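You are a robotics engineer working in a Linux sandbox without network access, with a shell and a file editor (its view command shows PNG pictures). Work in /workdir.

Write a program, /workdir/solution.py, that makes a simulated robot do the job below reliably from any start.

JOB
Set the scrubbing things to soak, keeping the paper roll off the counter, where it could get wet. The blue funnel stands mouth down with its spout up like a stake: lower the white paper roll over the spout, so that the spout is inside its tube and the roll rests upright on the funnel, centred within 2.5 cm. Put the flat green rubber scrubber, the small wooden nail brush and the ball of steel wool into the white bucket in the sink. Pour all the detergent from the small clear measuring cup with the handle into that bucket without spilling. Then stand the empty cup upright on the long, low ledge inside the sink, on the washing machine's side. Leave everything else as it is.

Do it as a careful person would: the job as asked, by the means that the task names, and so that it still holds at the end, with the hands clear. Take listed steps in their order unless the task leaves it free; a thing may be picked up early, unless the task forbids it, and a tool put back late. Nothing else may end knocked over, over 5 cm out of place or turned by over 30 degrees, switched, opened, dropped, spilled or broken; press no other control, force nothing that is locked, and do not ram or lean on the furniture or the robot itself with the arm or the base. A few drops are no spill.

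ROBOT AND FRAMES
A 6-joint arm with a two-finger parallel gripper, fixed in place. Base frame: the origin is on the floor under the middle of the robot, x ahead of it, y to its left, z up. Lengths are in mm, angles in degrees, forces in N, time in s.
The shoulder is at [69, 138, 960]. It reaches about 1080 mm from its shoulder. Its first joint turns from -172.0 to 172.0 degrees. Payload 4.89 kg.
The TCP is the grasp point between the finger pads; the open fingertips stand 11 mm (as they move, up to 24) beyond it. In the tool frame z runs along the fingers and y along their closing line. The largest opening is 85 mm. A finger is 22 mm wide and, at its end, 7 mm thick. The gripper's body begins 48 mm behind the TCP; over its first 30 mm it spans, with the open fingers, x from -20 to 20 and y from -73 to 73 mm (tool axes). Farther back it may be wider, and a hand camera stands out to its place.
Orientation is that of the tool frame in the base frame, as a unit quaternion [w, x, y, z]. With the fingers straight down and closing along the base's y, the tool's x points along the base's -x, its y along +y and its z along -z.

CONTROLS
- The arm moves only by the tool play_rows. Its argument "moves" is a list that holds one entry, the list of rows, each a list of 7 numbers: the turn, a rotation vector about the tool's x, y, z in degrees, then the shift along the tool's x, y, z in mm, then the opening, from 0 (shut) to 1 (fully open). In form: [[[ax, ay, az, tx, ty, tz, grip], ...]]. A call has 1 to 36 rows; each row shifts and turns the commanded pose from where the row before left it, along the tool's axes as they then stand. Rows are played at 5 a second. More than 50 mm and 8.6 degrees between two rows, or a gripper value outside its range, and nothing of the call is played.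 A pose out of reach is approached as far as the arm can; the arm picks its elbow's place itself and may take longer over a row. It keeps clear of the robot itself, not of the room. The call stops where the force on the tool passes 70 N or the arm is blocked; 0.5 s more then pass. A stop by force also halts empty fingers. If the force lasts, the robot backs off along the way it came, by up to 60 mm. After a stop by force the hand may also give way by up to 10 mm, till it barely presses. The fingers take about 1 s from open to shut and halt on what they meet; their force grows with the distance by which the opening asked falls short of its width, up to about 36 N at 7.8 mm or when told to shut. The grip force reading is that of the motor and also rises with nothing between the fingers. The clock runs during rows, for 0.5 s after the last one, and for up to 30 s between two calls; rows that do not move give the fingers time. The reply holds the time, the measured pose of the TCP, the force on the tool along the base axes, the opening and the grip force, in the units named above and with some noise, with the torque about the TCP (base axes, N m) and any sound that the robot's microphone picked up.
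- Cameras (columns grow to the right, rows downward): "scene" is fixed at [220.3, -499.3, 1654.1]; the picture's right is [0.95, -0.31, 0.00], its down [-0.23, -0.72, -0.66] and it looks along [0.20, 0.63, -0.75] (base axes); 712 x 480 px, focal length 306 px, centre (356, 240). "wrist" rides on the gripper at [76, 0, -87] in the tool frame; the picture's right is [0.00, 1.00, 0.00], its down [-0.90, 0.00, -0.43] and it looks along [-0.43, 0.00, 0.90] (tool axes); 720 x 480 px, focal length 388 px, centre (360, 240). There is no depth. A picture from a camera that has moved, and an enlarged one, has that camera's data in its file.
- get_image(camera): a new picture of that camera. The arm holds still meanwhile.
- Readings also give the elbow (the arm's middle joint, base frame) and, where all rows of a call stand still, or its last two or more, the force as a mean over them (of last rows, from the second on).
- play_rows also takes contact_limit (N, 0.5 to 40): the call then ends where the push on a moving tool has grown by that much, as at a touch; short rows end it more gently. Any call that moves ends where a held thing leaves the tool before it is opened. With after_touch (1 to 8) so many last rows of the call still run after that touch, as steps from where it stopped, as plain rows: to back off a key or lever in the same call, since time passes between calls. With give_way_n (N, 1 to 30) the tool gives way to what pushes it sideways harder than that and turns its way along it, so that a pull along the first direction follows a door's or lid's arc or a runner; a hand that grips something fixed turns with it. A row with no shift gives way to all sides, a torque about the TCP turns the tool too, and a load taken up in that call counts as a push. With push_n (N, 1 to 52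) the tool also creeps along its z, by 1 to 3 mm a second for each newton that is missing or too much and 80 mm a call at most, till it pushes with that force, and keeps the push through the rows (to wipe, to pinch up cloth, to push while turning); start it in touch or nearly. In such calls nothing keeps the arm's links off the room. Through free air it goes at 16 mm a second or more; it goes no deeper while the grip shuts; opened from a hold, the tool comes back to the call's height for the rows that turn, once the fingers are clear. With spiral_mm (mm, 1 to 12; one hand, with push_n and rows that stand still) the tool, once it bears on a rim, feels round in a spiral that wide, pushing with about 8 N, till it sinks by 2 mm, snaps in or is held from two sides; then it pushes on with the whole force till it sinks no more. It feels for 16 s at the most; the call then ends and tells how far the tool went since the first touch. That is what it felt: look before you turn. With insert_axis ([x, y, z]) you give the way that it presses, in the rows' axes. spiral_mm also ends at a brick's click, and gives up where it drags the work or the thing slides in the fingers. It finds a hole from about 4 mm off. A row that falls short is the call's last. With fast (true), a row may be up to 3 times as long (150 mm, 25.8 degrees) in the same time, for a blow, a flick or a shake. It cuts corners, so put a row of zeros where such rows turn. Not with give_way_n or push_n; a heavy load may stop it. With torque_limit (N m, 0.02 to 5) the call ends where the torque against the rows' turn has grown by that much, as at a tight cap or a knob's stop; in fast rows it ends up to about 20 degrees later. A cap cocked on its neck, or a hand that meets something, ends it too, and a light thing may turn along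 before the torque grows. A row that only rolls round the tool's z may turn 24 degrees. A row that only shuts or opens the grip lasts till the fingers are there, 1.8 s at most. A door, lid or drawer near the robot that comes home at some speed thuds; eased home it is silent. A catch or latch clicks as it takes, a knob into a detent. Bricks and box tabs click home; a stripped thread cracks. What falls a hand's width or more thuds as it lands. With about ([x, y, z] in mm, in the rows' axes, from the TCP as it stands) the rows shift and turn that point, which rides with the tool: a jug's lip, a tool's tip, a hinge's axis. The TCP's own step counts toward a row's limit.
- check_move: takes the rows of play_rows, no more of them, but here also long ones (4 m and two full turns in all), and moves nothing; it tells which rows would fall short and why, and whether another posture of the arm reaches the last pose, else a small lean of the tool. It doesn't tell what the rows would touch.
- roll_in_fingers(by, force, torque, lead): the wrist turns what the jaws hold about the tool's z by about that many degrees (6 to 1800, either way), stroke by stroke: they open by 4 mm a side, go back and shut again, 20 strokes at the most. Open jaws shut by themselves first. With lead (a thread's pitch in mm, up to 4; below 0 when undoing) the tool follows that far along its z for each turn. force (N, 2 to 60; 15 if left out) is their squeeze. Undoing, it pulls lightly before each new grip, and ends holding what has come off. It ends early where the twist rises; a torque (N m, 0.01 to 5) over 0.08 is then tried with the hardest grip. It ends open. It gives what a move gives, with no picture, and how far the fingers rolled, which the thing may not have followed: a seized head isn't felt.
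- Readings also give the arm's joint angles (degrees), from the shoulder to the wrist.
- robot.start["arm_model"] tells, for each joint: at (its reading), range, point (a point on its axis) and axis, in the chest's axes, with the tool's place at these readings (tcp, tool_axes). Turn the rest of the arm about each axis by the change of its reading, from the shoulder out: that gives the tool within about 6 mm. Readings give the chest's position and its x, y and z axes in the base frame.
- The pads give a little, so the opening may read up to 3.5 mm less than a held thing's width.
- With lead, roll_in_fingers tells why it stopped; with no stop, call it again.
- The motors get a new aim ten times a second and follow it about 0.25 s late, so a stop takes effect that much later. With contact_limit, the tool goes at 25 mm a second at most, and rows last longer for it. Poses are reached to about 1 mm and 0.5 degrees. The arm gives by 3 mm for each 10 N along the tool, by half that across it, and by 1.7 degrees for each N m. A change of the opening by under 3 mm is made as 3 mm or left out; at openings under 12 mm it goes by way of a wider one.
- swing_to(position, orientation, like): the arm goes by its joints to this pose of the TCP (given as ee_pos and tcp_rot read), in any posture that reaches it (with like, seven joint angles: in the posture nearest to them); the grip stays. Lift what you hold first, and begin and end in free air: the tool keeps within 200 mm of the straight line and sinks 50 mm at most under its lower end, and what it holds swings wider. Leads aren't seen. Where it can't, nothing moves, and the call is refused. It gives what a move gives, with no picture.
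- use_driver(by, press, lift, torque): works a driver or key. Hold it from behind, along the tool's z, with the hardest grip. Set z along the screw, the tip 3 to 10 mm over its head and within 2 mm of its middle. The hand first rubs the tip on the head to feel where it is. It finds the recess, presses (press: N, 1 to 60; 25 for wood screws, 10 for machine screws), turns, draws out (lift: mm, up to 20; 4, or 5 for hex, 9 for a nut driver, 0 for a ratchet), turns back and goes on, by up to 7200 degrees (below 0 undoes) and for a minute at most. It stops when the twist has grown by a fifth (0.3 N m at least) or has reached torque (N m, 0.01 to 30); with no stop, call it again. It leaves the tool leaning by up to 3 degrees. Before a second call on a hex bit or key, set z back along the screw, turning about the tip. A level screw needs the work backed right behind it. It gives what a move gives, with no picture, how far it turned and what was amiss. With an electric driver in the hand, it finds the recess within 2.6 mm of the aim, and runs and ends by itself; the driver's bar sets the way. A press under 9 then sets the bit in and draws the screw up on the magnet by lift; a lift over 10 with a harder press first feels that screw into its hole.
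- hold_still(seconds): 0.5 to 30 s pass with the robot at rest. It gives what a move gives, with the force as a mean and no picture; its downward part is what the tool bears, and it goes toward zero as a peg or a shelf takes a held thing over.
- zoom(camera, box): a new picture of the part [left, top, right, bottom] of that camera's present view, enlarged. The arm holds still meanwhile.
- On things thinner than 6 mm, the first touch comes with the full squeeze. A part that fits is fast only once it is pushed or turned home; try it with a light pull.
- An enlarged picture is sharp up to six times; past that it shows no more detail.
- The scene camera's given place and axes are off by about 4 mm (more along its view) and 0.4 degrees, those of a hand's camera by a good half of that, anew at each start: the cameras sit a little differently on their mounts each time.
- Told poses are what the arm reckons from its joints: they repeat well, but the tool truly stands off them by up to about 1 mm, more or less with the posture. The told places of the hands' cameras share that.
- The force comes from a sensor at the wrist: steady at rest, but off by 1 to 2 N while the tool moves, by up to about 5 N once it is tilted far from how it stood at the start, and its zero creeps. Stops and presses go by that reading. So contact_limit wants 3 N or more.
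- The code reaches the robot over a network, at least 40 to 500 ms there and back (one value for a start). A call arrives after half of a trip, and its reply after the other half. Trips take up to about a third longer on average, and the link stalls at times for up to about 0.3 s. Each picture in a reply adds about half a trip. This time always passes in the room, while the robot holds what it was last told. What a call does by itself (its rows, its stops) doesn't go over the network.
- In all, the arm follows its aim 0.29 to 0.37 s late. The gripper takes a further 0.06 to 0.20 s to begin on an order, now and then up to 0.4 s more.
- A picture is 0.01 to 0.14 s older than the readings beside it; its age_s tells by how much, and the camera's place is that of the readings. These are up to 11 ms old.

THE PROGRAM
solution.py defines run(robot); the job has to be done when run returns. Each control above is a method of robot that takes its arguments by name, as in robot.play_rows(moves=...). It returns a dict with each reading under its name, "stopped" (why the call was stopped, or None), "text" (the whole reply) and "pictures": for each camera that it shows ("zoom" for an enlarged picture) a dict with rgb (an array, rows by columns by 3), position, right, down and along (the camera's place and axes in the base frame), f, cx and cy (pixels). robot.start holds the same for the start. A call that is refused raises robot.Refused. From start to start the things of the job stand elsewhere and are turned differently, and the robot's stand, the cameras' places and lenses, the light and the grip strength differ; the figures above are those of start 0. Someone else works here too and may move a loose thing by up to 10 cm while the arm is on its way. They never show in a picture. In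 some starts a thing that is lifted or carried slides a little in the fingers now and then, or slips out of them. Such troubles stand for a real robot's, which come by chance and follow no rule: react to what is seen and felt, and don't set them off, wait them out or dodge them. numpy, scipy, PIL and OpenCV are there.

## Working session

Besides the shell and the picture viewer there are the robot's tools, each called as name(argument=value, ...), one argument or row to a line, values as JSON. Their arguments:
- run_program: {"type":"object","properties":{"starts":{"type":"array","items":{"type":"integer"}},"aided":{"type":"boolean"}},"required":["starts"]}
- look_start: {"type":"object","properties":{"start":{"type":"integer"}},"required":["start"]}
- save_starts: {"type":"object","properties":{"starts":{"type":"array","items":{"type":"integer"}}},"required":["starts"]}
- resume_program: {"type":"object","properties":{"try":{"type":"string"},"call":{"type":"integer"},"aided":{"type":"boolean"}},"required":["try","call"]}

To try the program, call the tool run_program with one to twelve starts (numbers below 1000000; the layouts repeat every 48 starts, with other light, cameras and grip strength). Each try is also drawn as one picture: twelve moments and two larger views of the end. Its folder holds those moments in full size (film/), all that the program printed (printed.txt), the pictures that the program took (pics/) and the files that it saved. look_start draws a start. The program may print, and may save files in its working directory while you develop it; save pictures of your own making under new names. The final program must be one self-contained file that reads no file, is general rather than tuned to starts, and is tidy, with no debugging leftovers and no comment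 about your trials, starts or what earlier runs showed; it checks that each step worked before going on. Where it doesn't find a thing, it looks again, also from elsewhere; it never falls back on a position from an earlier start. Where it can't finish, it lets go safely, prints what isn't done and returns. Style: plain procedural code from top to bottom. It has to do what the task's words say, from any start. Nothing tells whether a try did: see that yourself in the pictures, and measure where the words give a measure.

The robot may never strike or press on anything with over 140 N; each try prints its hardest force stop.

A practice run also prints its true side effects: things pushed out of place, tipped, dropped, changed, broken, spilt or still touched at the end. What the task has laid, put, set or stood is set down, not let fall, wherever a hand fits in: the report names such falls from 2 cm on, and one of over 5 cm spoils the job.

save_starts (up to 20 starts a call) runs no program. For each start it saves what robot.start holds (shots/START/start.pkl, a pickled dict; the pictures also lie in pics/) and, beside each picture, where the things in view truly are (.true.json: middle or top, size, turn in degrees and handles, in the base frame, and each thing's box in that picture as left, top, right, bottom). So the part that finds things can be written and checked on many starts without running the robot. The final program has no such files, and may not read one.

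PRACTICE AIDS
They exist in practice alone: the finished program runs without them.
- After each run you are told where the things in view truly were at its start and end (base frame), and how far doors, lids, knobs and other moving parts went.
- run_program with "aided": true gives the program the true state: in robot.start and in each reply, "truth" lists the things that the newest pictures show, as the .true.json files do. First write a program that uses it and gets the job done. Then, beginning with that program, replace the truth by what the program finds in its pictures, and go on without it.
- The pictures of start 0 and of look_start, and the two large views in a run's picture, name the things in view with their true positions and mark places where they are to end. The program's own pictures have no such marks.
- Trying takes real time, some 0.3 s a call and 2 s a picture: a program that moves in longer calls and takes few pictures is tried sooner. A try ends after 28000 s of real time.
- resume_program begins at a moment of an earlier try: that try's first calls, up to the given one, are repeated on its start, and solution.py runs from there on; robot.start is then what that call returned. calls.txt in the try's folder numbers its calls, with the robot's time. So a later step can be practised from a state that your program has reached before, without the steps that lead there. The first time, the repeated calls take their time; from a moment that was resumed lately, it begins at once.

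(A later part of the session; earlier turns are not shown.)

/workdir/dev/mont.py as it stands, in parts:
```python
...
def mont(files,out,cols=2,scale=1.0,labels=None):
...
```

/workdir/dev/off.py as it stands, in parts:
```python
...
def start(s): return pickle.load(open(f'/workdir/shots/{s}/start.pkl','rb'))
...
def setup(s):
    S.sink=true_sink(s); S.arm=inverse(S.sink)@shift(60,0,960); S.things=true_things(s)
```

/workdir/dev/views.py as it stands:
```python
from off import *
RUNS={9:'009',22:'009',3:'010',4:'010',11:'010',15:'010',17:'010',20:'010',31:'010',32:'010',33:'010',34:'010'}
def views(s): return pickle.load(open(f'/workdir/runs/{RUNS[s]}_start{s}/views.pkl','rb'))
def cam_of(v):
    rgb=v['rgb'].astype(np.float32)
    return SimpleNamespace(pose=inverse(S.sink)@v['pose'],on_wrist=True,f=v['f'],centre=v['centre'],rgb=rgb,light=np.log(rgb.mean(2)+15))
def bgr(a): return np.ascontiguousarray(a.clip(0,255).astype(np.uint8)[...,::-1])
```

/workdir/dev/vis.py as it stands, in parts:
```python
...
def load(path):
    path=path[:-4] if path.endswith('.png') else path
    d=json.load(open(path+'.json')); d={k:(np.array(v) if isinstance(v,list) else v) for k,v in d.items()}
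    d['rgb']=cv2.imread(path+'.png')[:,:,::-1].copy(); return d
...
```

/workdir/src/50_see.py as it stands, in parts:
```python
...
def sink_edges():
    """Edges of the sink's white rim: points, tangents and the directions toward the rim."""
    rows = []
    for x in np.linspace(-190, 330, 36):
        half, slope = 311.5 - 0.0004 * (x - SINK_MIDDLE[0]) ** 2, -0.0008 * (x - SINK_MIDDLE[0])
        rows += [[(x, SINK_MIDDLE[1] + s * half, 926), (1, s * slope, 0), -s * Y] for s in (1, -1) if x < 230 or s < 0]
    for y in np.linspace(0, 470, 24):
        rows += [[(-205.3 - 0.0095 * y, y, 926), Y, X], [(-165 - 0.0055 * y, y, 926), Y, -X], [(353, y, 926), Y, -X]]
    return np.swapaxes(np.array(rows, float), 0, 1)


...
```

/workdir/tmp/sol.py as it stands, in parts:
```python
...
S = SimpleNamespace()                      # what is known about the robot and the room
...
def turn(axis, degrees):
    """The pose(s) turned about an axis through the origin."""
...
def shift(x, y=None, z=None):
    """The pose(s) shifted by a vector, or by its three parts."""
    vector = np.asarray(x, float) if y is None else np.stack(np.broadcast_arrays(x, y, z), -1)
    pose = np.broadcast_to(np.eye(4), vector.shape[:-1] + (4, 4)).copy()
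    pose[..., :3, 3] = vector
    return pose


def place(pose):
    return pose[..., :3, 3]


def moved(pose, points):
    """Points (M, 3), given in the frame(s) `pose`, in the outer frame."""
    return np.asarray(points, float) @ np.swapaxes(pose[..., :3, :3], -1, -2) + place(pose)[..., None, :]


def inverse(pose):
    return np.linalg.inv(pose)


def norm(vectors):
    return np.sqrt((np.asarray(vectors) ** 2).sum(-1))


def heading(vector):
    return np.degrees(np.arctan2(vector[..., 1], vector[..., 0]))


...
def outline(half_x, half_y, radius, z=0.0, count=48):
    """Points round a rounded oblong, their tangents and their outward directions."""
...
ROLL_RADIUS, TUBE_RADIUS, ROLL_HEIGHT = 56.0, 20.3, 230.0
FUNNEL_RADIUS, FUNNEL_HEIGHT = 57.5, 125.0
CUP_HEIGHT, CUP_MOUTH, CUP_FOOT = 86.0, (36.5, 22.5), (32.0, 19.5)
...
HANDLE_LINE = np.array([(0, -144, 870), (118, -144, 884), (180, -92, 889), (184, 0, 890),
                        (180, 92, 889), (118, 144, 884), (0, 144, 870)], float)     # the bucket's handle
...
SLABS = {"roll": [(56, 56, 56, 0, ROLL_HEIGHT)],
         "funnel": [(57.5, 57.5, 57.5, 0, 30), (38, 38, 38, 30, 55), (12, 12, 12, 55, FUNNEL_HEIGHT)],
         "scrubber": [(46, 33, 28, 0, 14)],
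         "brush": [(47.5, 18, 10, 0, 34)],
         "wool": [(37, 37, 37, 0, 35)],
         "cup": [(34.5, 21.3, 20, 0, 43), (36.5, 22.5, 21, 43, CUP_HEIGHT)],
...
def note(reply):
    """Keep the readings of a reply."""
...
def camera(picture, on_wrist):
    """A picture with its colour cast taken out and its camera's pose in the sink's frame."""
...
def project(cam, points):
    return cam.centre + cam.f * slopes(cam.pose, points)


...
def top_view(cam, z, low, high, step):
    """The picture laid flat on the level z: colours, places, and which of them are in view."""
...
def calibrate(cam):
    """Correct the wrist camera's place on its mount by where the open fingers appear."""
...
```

View /workdir/tmp/m.png

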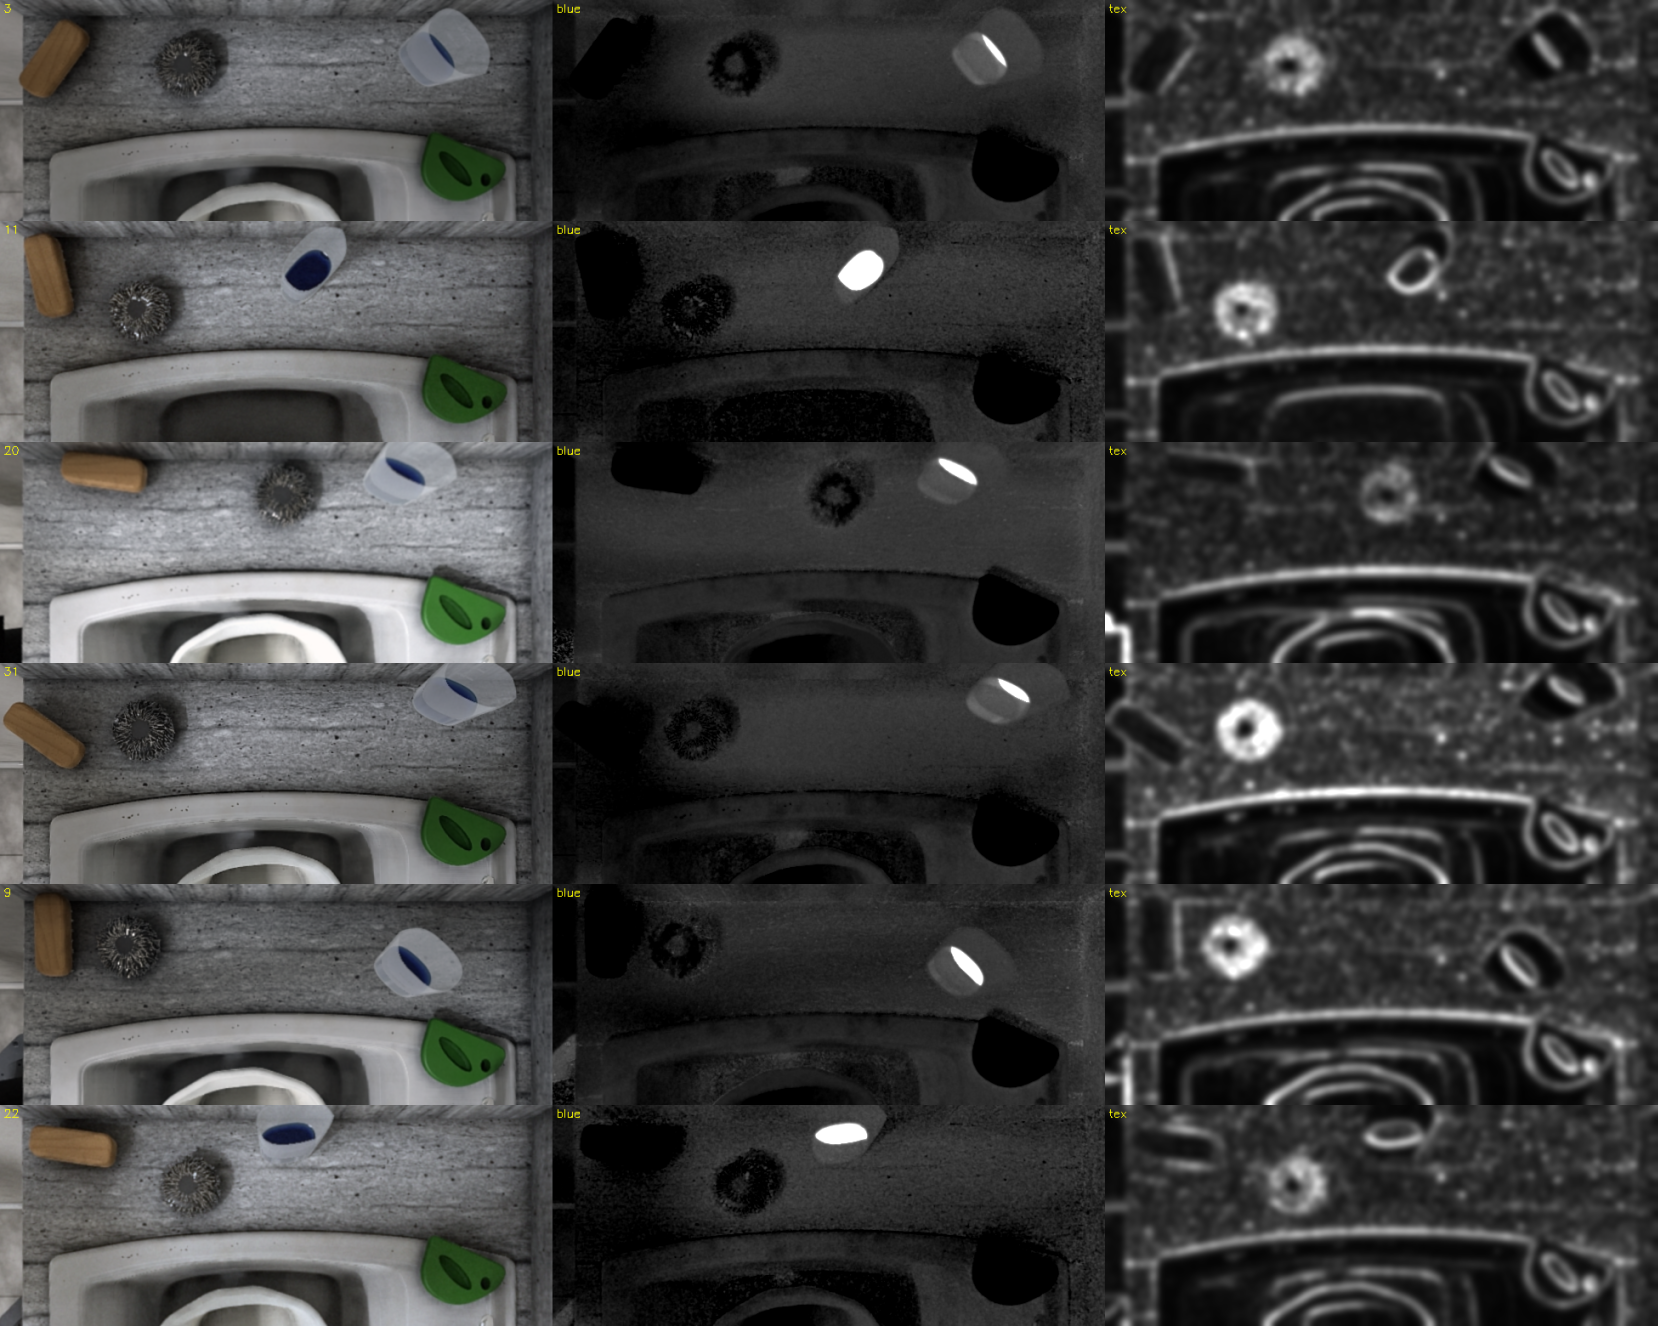

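```bash
cd /workdir/dev && cat > t11.py <<'EOF'
from views import *
def own_view(cam,P,z,half,step=0.4):
    c=SimpleNamespace(**vars(cam)); c.pose=inverse(P)@cam.pose
    return top_view(c,z,(-half,-half),(half,half),step)[0]
rows=[]
def gridim(a,half,step=0.4):
    im=bgr(a.transpose(1,0,2)[::-1])
    for v in range(-half//10*10+10,half,10):
        p=int((v+half)/step); col=(0,255,255) if v==0 else (200,200,200)
        im[p,::4]=col; im[::4,p]=col
    return im
for name,key,z in (('scrubber','silicone scrubber',12),('brush','nail brush',28),('wool','steel scourer',20),('cup','measuring cup',25),('cup','measuring cup',86),('funnel','funnel',15)):
    acc=[]
    for s in RUNS:
        v=views(s); setup(s)
        if key not in v: continue
        cam=cam_of(v[key]); a=own_view(cam,S.things[name],z,80); acc.append(a/np.median(a)*110)
    rows.append(gridim(np.mean(acc,0),80))
mont(rows,'../tmp/m.png',3,1.3)
EOF
python3 t11.py
```

```text
(no output)
```

View /workdir/tmp/m.png

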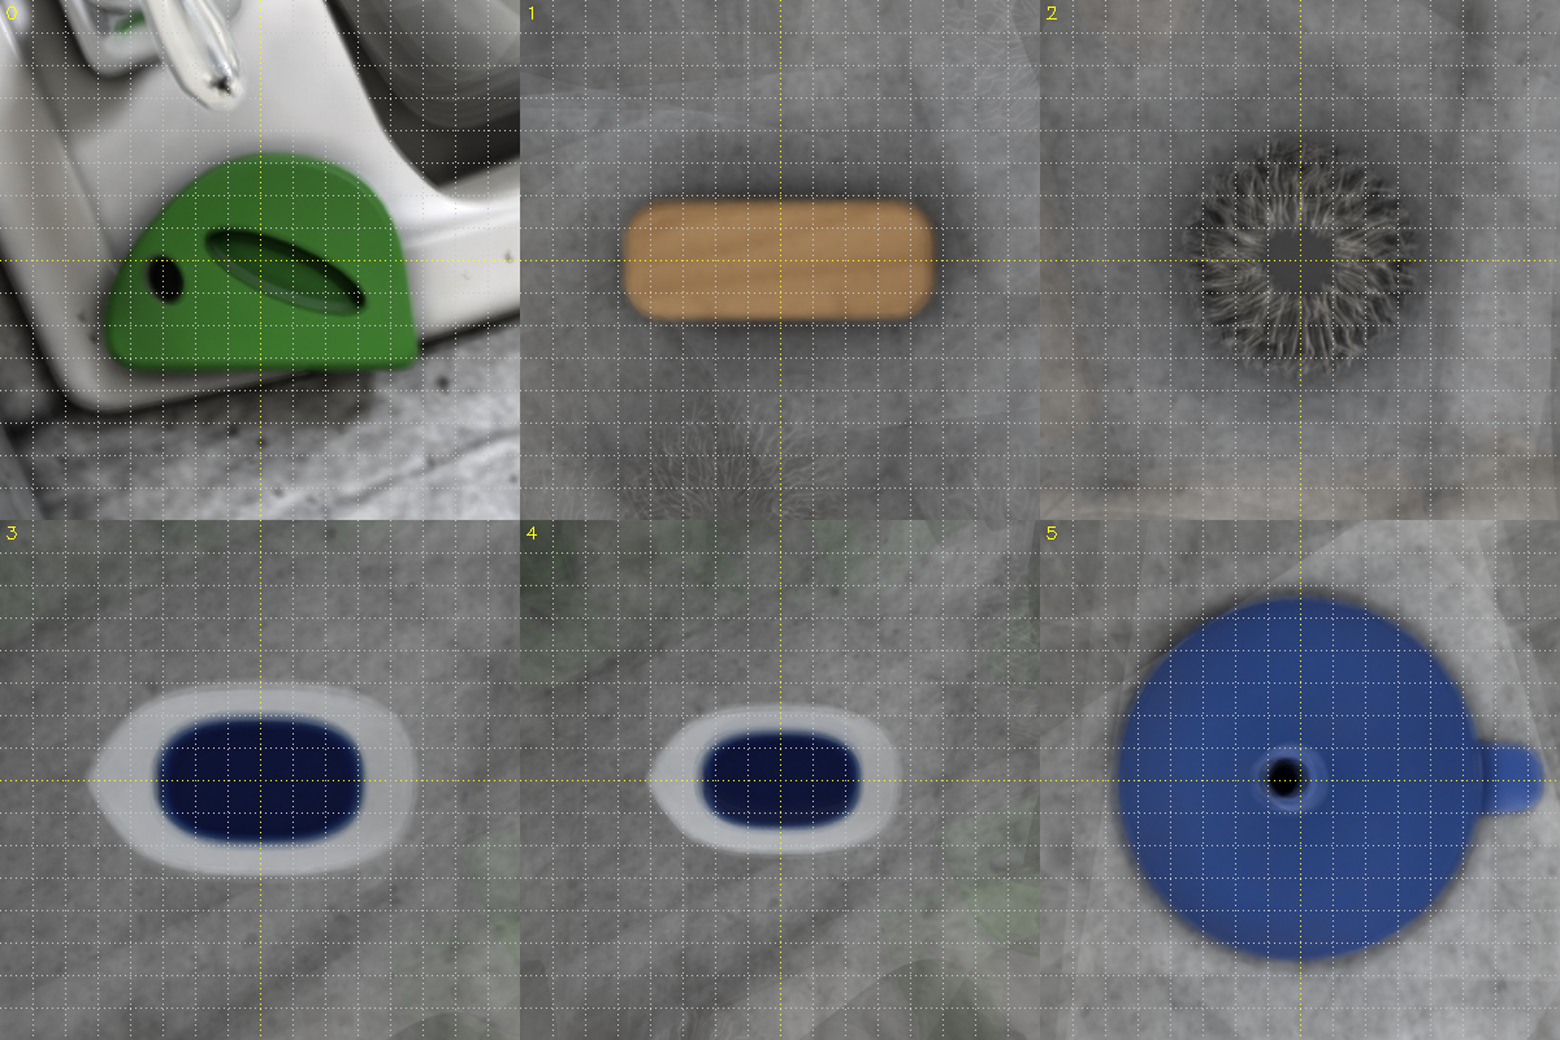

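```bash
cd /workdir && sed -i 's/half, slope = 311.5 - /half, slope = 314 - /' src/50_see.py && cat > src/60_find.py <<'EOF'
# ---------------------------------------------------------------- finding the things

def rings(*sections):
    """Points on rounded oblongs (half length, half width, corner radius, height)."""
    return np.vstack([outline(*section)[0] for section in sections])


def discs(*sections):
    """Points on circles (radius, height)."""
    return rings(*[(radius, radius, radius, z) for radius, z in sections])


SCRUBBER_RIM = [(-46, -29), (-41, -33), (46, -33), (48, -28), (45, 0), (40, 14), (33, 24), (22, 30.5), (8, 33),
                (-6, 32), (-20, 26), (-32, 14), (-42, -1), (-47, -14), (-48, -21)]
HANDLE_OUTER = [(0, -146), (120, -146), (190, -100), (200, 0), (190, 100), (120, 146), (0, 146)]

# What marks each thing in a picture: convex pieces in its own frame, and the turn after which they repeat.
MARKS = {"roll": ([discs((TUBE_RADIUS, ROLL_HEIGHT))], 1),
         "funnel": ([discs((57.5, 0), (55, 22), (12, 66)), discs((9, 60), (6, FUNNEL_HEIGHT))], 1),
         "scrubber": ([np.array([(x, y, z) for x, y in SCRUBBER_RIM for z in (3, 11)], float)], 360),
         "brush": ([rings((47.5, 18, 12, 17), (47.5, 18, 12, 29), (43, 14, 10, 34))], 180),
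         "wool": ([discs((25, 2), (35, 12), (35, 23), (25, 33))], 1),
         "cup": ([np.vstack([rings((*CUP_FOOT, 15, 0), (*CUP_MOUTH, 20, CUP_HEIGHT)), (-41, 0, CUP_HEIGHT)])], 360),
         "detergent": ([rings((*CUP_FOOT, 15, 25))], 180),
         "bucket": ([np.vstack([shift(p)[:3, 3] + discs((9, -8), (9, 8)) for p in pair]) for pair in zip(HANDLE_LINE, HANDLE_LINE[1:])], 360)}


def ramp(values, low, high):
    return np.clip((values - low) / (high - low), 0, 1)


def likeness(name, flat, step):
    """How much each place of a top view looks like the thing, from 0 to 1."""
    red, green, blue = np.log(flat + 8).transpose(2, 0, 1)
    light = np.log(flat.mean(2) + 15)

    def blurred(image, mm):
        return cv2.GaussianBlur(image, (0, 0), mm / step)

    if name == "roll":
        around = cv2.dilate(blurred(light, 3), np.ones((int(60 / step),) * 2))
        return ramp(around - light, 0.35, 1.1)
    if name == "scrubber":
        return ramp(green - blue, 0.2, 0.6) * ramp(green - red, 0.1, 0.3) * ramp(red - blue, -0.15, 0.05)
    if name == "bucket":
        return ramp(green - red, 0.25, 0.7) * ramp(green - blue, 0.05, 0.25) * ramp(blue - red, 0, 0.2)
    if name == "brush":
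        return ramp(red - blue, 0.25, 0.6) * ramp(red - green, 0.08, 0.2)
    if name in ("funnel", "detergent"):
        return ramp(blue - red, 0.35, 0.9) * ramp(blue - green, 0.2, 0.55)
    grain = np.log(blurred(abs(blurred(light, 0.6) - blurred(light, 2)), 2) + 0.003)
    grain -= blurred(grain, 40)
    if name == "wool":
        return ramp(grain, 0.1, 0.7)
    return np.maximum(ramp(-grain, 0, 0.5) * ramp(blue - red, -0.05, 0.03), ramp(blue - red, 0.2, 0.5))


def silhouette(cam, pieces, pose, z, step, half):
    """The pieces at `pose` as the camera shows them on the level z, in a square about the pose."""
    mask, eye = np.zeros((2 * half + 1,) * 2, np.uint8), place(cam.pose)
    for piece in pieces:
        points = moved(pose, piece)
        flat = eye[:2] + (points[:, :2] - eye[:2]) * (eye[2] - z) / np.maximum(eye[2] - points[:, 2:], 20)
        cells = ((flat - place(pose)[:2]) / step + half)[:, ::-1]
        cv2.fillConvexPoly(mask, cv2.convexHull((16 * cells).round().astype(np.int32)), 1, shift=4)
    return mask


def match(cam, name, pose, reach, step, yaws, allowed=None):
    """The pose within `reach` of `pose`, turned by one of `yaws`, at which the thing's mark stands
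    out best, and how well it does (1 at best)."""
    pieces = MARKS[name][0]
    points = np.vstack(pieces)
    z, size = pose[2, 3] + np.median(points[:, 2]), norm(points[:, :2]).max() + 0.7 * np.ptp(points[:, 2]) + 16
    half, fine = int(size / step), min(step, 1.0)
    span = step * (int(reach / step) + half) + (step - fine) / 2
    flat, _, seen = top_view(cam, z, place(pose)[:2] - span, place(pose)[:2] + span + fine / 2, fine)
    evidence, seen = (cv2.resize(a.astype(np.float32), None, fx=fine / step, fy=fine / step, interpolation=cv2.INTER_AREA)
                      for a in (likeness(name, flat, fine) * seen, seen))
    best = (pose, -1.0)
    for yaw in yaws:
        inside = silhouette(cam, pieces, pose @ turn(Z, yaw), z, step, half)
        around = (cv2.distanceTransform(1 - inside, cv2.DIST_L2, 5) < 14 / step) - inside
        means = [cv2.matchTemplate(evidence, part.astype(np.float32), cv2.TM_CCORR)
                 / np.maximum(cv2.matchTemplate(seen, part.astype(np.float32), cv2.TM_CCORR), 0.8 * part.sum())
                 for part in (inside, around)]
        score = means[0] - means[1]
        offsets = step * (np.indices(score.shape).transpose(1, 2, 0) - int(reach / step))
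        if allowed is not None and yaw == yaws[0]:
            barred = ~allowed(place(pose) + np.c_[offsets.reshape(-1, 2), np.zeros(score.size)]).reshape(score.shape)
        if allowed is not None:
            score[barred] = -1
        at = np.unravel_index(score.argmax(), score.shape)
        if score[at] > best[1]:
            best = shift(*offsets[at], 0) @ pose @ turn(Z, yaw), score[at]
    return best


def spot(cam, name, pose, reach, allowed=None):
    """Search a picture for a thing within `reach` of `pose`, on its level, from coarse to fine."""
    period = MARKS[name][1]
    pose, _ = match(cam, name, pose, reach, 5.0, np.arange(0, period, 15), allowed)
    pose, _ = match(cam, name, pose, 24, 2.0, np.arange(0, period, 8))
    return match(cam, name, pose, 6, 0.75, np.arange(-8, 8.1, 1.0) if period > 1 else [0])
EOF
cd dev && cat > t12.py <<'EOF'
from views import *
def err(P,T,period):
    d=place(P)-place(T); a=(heading((inverse(T)@P)[:3,0])+period/2)%period-period/2 if period>1 else 0
    return '%5.1f %5.1f %4.0f'%(d[0],d[1],a)
jobs=[('roll','A'),('roll','kitchen roll'),('funnel','A'),('funnel','funnel'),('bucket','C'),('scrubber','B'),('scrubber','silicone scrubber'),('brush','B'),('brush','nail brush'),('wool','B'),('wool','steel scourer'),('cup','B'),('cup','measuring cup'),('detergent','measuring cup')]
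for name,key in jobs:
    if len(sys.argv)>1 and name not in sys.argv[1:]: continue
    out=[];t=time.time()
    for s in RUNS:
        v=views(s); setup(s)
        if key not in v: continue
        cam=cam_of(v[key]); T=S.things['cup' if name=='detergent' else name]
        P,q=spot(cam,name,shift(60,-130 if name in('roll','funnel') else 290 if name=='bucket' else 560,T[2,3]),330 if name!='bucket' else 150)
        out.append('%2d:%s q%.2f'%(s,err(P,T,180 if name=='cup' else MARKS[name][1]),q))
    print(name,key,'%.1fs'%((time.time()-t)/12)); print('   '+' | '.join(out[:6])); print('   '+' | '.join(out[6:]))
EOF
python3 t12.py
```

```text
roll A 0.1s
    9: -1.2   0.7    0 q0.96 | 22:  0.7  -0.9    0 q0.96 |  3:  0.0   0.2    0 q0.96 |  4:  0.2  -0.3    0 q0.97 | 11:  0.6  -1.0    0 q0.97 | 15:  0.4  -0.2    0 q0.97
   17: -0.1  -1.0    0 q0.96 | 20:  0.2  -0.2    0 q0.96 | 31:  0.0   0.2    0 q0.97 | 32:  1.2   1.0    0 q0.96 | 33: -0.3   0.0    0 q0.96 | 34:  0.8   1.0    0 q0.97
roll kitchen roll 0.1s
    9: -3.4  -0.5    0 q0.95 | 22:  0.7   1.1    0 q0.97 |  3:  0.0   1.0    0 q0.97 |  4:  0.2   0.2    0 q0.95 | 11:  0.6  -1.0    0 q0.97 | 15:  0.4   0.3    0 q0.96
   20: -0.2  -0.2    0 q0.94 | 31:  0.8  -0.2    0 q0.97 | 32:  0.0   1.0    0 q0.97 | 33: -0.3   0.8    0 q0.97 | 34:  0.0   0.2    0 q0.95
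funnel A 0.2s
    9: -0.3   0.9    0 q0.79 | 22: -0.2  -4.2    0 q0.67 |  3:  0.6   0.3    0 q0.75 |  4: -2.2   3.6    0 q0.74 | 11:  1.7  -3.5    0 q0.73 | 15:-14.9   4.1    0 q0.74
   17: -4.9   0.3    0 q0.76 | 20:  0.2   1.7    0 q0.72 | 31: -2.3   1.4    0 q0.72 | 32: -0.2  -0.6    0 q0.72 | 33: -6.1   0.5    0 q0.69 | 34:  0.2  -1.5    0 q0.72
funnel funnel 0.2s
    9: -2.3  -1.1    0 q0.79 | 22:  0.8  -1.2    0 q0.67 |  3:  1.1   1.1    0 q0.80 |  4: -0.2   0.8    0 q0.71 | 11:  1.7  -2.0    0 q0.66 | 15: -6.1   0.9    0 q0.66
   17: -1.2  -1.0    0 q0.74 | 20:  0.2   0.4    0 q0.72 | 31:  0.7   1.1    0 q0.72 | 32: -4.9  -0.8    0 q0.67 | 33: -0.6   0.8    0 q0.71 | 34:  0.2   0.0    0 q0.73
bucket C 1.2s
    9: -4.0   1.8   -0 q0.77 | 22:  2.9   7.2    0 q0.41 |  3:  2.0   6.0   -1 q0.53 |  4:  0.7   7.0    0 q0.64 | 11: -5.1   0.9   -1 q0.69 | 15:  1.4   6.0   -1 q0.75
   17:  1.4   5.0   -1 q0.75 | 20:  0.0   6.0    0 q0.63 | 31:  2.0   4.8   -1 q0.53 | 32:  2.2   6.2   -1 q0.58 | 33:  4.2   6.0   -1 q0.56 | 34:  0.0   6.0   -1 q0.76
scrubber B 0.3s
    9:  0.2   0.2    0 q0.95 | 22:  0.2   3.2    0 q0.95 |  3:  1.0   1.8    0 q0.95 |  4:  0.2   1.8    0 q0.96 | 11:  2.0   0.2    0 q0.96 | 15:  1.0   1.0    0 q0.96
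   17:  1.0  -0.2    0 q0.95 | 20:  1.0   0.2    0 q0.95 | 31:  1.0   0.2    0 q0.96 | 32:  0.2   1.8    0 q0.95 | 33:  2.0   4.0    0 q0.95 | 34:  0.2   1.8    0 q0.96
scrubber silicone scrubber 0.4s
    9:  0.0  -1.0   -0 q0.94 | 22:  1.2   1.8    0 q0.94 |  3:  0.8   1.0    0 q0.94 |  4:  0.0   1.8    0 q0.95 | 11:  2.0  -0.2    0 q0.94 | 15:  0.8   0.2    0 q0.95
   17:  0.0  -0.2    0 q0.95 | 20:  0.0   0.2    0 q0.94 | 31:  1.2   0.5    0 q0.93 | 32:  1.2   1.0    0 q0.94 | 33:  0.8   1.8    1 q0.94 | 34: -0.8   1.8    0 q0.95
brush B 0.3s
    9:  1.0  -0.4   -0 q0.93 | 22: -0.9   4.5    0 q0.90 |  3:  0.0   1.0   -0 q0.94 |  4:  0.4   1.6   -0 q0.87 | 11:  2.2   0.2    0 q0.92 | 15: -0.4   0.9    1 q0.93
   17: -0.1  -2.4    0 q0.92 | 20: -0.2   0.0    0 q0.89 | 31: -0.2   0.8    2 q0.92 | 32: -1.2   1.2    0 q0.90 | 33: -0.4   1.8    0 q0.94 | 34: -1.0   1.8   -1 q0.94
brush nail brush 0.3s
    9:  0.3   0.1    1 q0.93 | 22: -1.2   2.2    0 q0.69 |  3: -1.2   0.0   -1 q0.85 |  4: -0.9   0.8    0 q0.95 | 11:  2.2  -0.5    0 q0.77 | 15:  0.4   0.9    1 q0.94
   17: -0.9  -1.9    0 q0.93 | 20: -1.0   0.0    0 q0.93 | 31: -0.8  -0.2   -1 q0.75 | 32: -0.8   0.0    0 q0.85 | 33:  0.4   1.0   -1 q0.89 | 34: -1.0   1.8    0 q0.86
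wool B 0.2s
    9:  3.0  -1.0    0 q0.75 | 22:  3.9   4.0    0 q0.64 |  3:  3.0   2.0    0 q0.63 |  4:  1.4   2.5    0 q0.75 | 11:  2.5  -0.4    0 q0.72 | 15:  1.4  -0.1    0 q0.77
   17:  0.7  -0.0    0 q0.72 | 20:213.0 -233.2    0 q0.66 | 31:  0.8   0.8    0 q0.79 | 32:  0.2   1.2    0 q0.64 | 33:  4.3   4.4    0 q0.59 | 34: -1.0   2.0    0 q0.81
wool steel scourer 0.2s
    9:  0.0   0.8    0 q0.83 | 22:  1.9   4.7    0 q0.71 |  3:  0.8   2.8    0 q0.73 |  4:  0.2   2.5    0 q0.69 | 11:  2.3   1.6    0 q0.72 | 15:  1.9   1.6    0 q0.75
   17:  0.2   0.2    0 q0.72 | 20: -0.8   1.0    0 q0.80 | 31:  0.0   2.0    0 q0.73 | 32:  1.0   1.2    0 q0.64 | 33:  1.8   3.9    0 q0.68 | 34: -0.2   2.8    0 q0.80
cup B 0.7s
    9: -1.9  -8.9  -12 q0.51 | 22:127.5 -200.4   87 q0.60 |  3: -1.8  -7.2   -9 q0.54 |  4: -5.7   0.1   17 q0.58 | 11:130.2 -185.3  -52 q0.58 | 15: 27.8 -170.5  -89 q0.59
   17:-29.0 -178.0   24 q0.42 | 20:  2.8  -4.8  -30 q0.52 | 31:  3.8   0.5   29 q0.61 | 32: -2.5  -1.0   36 q0.56 | 33:-58.0 -154.5   18 q0.59 | 34:  2.0   4.5  -22 q0.57
cup measuring cup 0.7s
    9:-18.4  -7.7   45 q0.43 | 22: -9.0  -4.1   17 q0.45 |  3: -4.0  -7.8  -12 q0.42 |  4: -6.9  -1.9   -1 q0.44 | 11:  2.7  -8.8   13 q0.48 | 15:-12.5  11.5   31 q0.40
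   17: -2.0   8.5   15 q0.40 | 20:  5.0 -10.8  -36 q0.46 | 31:  5.2 -12.8  -17 q0.48 | 32:-40.0   1.8   85 q0.18 | 33:-30.5  -2.2   44 q0.22 | 34:-10.0  -6.5   -7 q0.41
detergent measuring cup 0.2s
    9: -1.4  -1.9   -1 q0.84 | 22:  1.0   1.6    0 q0.71 |  3:  0.0   0.8   -3 q0.84 |  4: -0.4   2.1   -5 q0.86 | 11:  1.0  -0.5   -4 q0.85 | 15:  0.5   0.5   -1 q0.84
   17: -1.3  -0.8    3 q0.88 | 20: -1.2   0.0   -5 q0.86 | 31:  0.8   0.2   -4 q0.87 | 32: -0.8   1.5   -7 q0.81 | 33: -1.0   2.0   -5 q0.81 | 34: -2.2   1.5    1 q0.87
```

```bash
cd /workdir/dev && cat >> views.py <<'EOF'
def run_cam(path,s):
    j=json.load(open(path[:-4]+'.json')); j['rgb']=cv2.imread(path)[...,::-1].copy()
    return camera(j,'scene' not in path)
def lens_for(s):
    st=start(s); setup(s); S.lens=np.eye(4); note(st); c=camera(st['pictures']['wrist'],True); calibrate(c)
def draw(im,cam,pts,col=(0,0,255),k=1):
    for p in project(cam,pts): cv2.circle(im,tuple((p*k*16).round().astype(int)-8),12,col,-1,cv2.LINE_AA,4)
AIDED={0:'014',7:'014',2:'020',3:'020',4:'020',5:'020',6:'020',8:'020',12:'020',14:'020'}
def pregrasp(s,name):
    """the last picture taken at about 150-190 mm before the thing"""
    lens_for(s); T=S.things[name]; c=place(T)+[0,0,SLABS[name][-1][4]*(1 if name=='roll' else .5)]
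    out=[]
    for f in sorted(glob.glob(f'/workdir/runs/{AIDED[s]}_start{s}/pics/*_wrist.png')):
        j=json.load(open(f[:-4]+'.json')); p=moved(inverse(S.sink),[j['position']])[0]; d=c-p
        al=np.array(j['along'])@S.sink[:3,:3]
        if 135<norm(d)<215 and d@al/norm(d)>0.9: out.append(f)
    return out
EOF
cat > t13.py <<'EOF'
from views import *
ims=[];lab=[]
for s in AIDED:
    fs=pregrasp(s,'cup')
    if not fs: print(s,'none'); continue
    cam=run_cam(fs[0],s); im=bgr(cam.rgb*1.3)
    T=S.things['cup']; draw(im,cam,moved(T,MARKS['cup'][0][0][::3]))
    ims.append(im[40:400,120:600]); lab.append(fs[0][-24:])
mont(ims,'../tmp/m.png',4,0.85,lab)
ims=[]
for s in (0,5,11,13,20,33):
    setup(s); S.lens=np.eye(4); st=start(s); cam=camera(st['pictures']['scene'],False); T=S.things['funnel']
    c=project(cam,[place(T)+[0,0,50]])[0].round().astype(int); k=5
    im=cv2.resize(bgr(cam.rgb),None,fx=k,fy=k,interpolation=cv2.INTER_CUBIC); draw(im,cam,moved(T,np.vstack(MARKS['funnel'][0])[::2]),k=k)
    ims.append(im[(c[1]-40)*k:(c[1]+40)*k,(c[0]-40)*k:(c[0]+40)*k])
for s in (15,33,4,22):
    v=views(s); setup(s); cam=cam_of(v['A']); T=S.things['funnel']
    c=project(cam,[place(T)+[0,0,50]])[0].round().astype(int); k=2.5
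    im=cv2.resize(bgr(cam.rgb),None,fx=k,fy=k,interpolation=cv2.INTER_CUBIC); draw(im,cam,moved(T,np.vstack(MARKS['funnel'][0])[::2]),k=k)
    ims.append(cv2.getRectSubPix(im,(400,400),tuple(c*k)))
mont(ims,'../tmp/m2.png',5,0.8)
EOF
python3 t13.py
```

```text
(no output)
```

View /workdir/tmp/m.png

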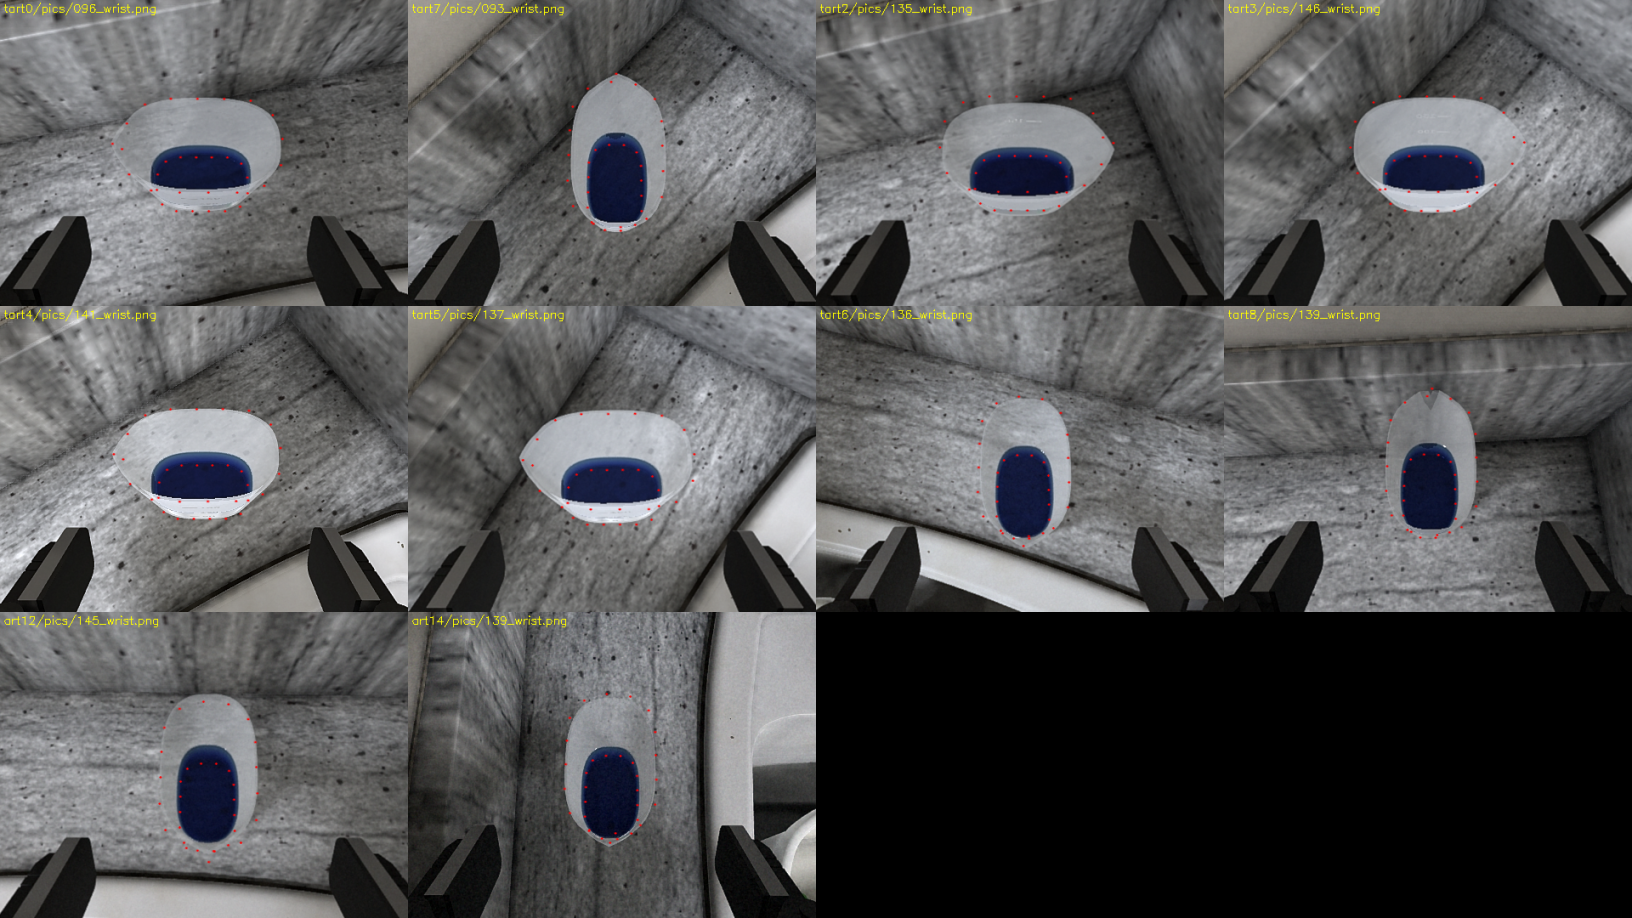

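View /workdir/tmp/m2.png

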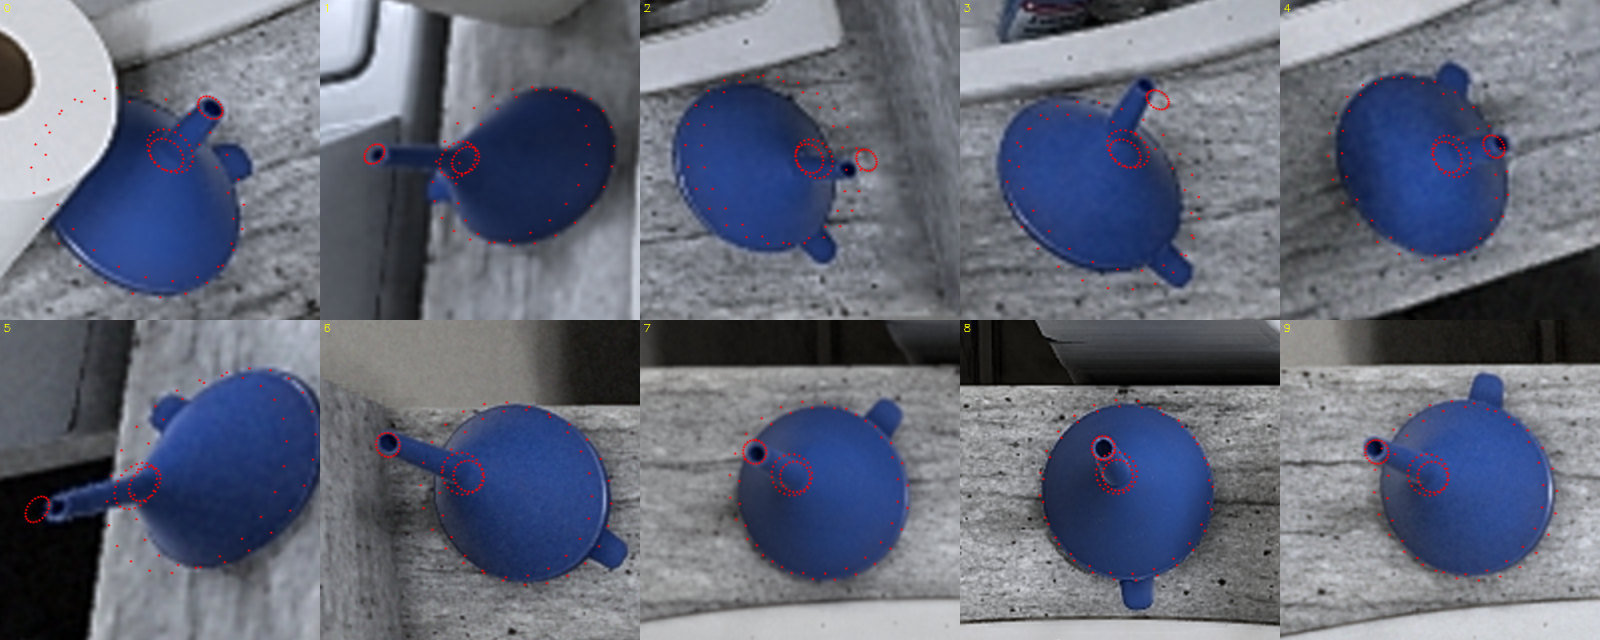

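```bash
cd /workdir/dev && cat > t14.py <<'EOF'
from views import *
from scipy.optimize import minimize
# fit the detergent's level and size with the true cup pose, and the handle's outline
def mask_of(cam,pts,shape):
    m=np.zeros((shape[0]*2,shape[1]*2),np.uint8); cv2.fillConvexPoly(m,cv2.convexHull(((project(cam,pts)*2-.5)*16).round().astype(np.int32)),1,shift=4); return cv2.resize(m.astype(np.float32),None,fx=.5,fy=.5,interpolation=cv2.INTER_AREA)
for s in AIDED:
    cam=run_cam(pregrasp(s,'cup')[0],s); T=S.things['cup']
    r,g,b=np.log(cam.rgb+8).transpose(2,0,1); e=ramp(b-r,.3,.6)*ramp(b-g,.1,.3)
    def f(x):
        P=T@shift(x[0],x[1],0)@turn(Z,x[2]); h=x[3]
        m=mask_of(cam,moved(P,rings((x[4],x[5],x[6],h))),e.shape)*mask_of(cam,moved(P,np.vstack([rings((*CUP_MOUTH,20,86)),(-41,0,86)])),e.shape)
        return ((m-e)**2).sum()+3*(x[0]**2+x[1]**2)
    r=minimize(f,[0,0,0,20,32,19.5,15],method='Powell',options=dict(xtol=.05,ftol=1e-3)); print(s,r.x,round(r.fun/e.sum(),3))
acc=[]
for s in RUNS:
    v=views(s); setup(s); cam=cam_of(v['C']); c=SimpleNamespace(**vars(cam)); c.pose=inverse(S.things['bucket'])@cam.pose
    flat,_,seen=top_view(c,885,(-220,-180),(230,180),0.6); acc.append((flat*seen[...,None],seen[...,None]))
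a=sum(x for x,_ in acc)/np.maximum(sum(x for _,x in acc),1); im=bgr(a.transpose(1,0,2)[::-1])
for v in range(-220,230,20): im[::4,int((v+220)/.6)]=(0,255,255) if v%100==0 else (255,150,150)
for v in range(-160,180,20): im[int((v+180)/.6),::4]=(0,255,255) if v%100==0 else (255,150,150)
cv2.imwrite('../tmp/m.png',im)
EOF
python3 t14.py
```

```text
0 [-1.   2.4  0.2 15.5 32.5 19.2 18. ] 0.039
7 [-2.3  1.5  0.1 17.2 32.7 19.4 19.5] 0.016
2 [-0.5  0.8  0.2 19.4 32.7 18.9 18.8] 0.029
3 [-1.4 -1.4  0.  16.7 32.5 19.2 18.5] 0.034
4 [-0.8  2.1 -0.3 21.6 32.5 18.6 18. ] 0.033
5 [-1.2  3.4  0.1 17.8 32.2 18.8 18.8] 0.034
6 [ 0.1 -0.9  0.5 19.  32.2 18.9 19.1] 0.012
8 [-2.9 -0.4  0.1 16.1 32.3 19.3 19.4] 0.018
12 [ 3.8 -0.1 -0.5 27.2 31.6 18.6 18. ] 0.02
14 [-0.3  0.8  0.2 18.7 32.1 19.1 18.2] 0.016
```

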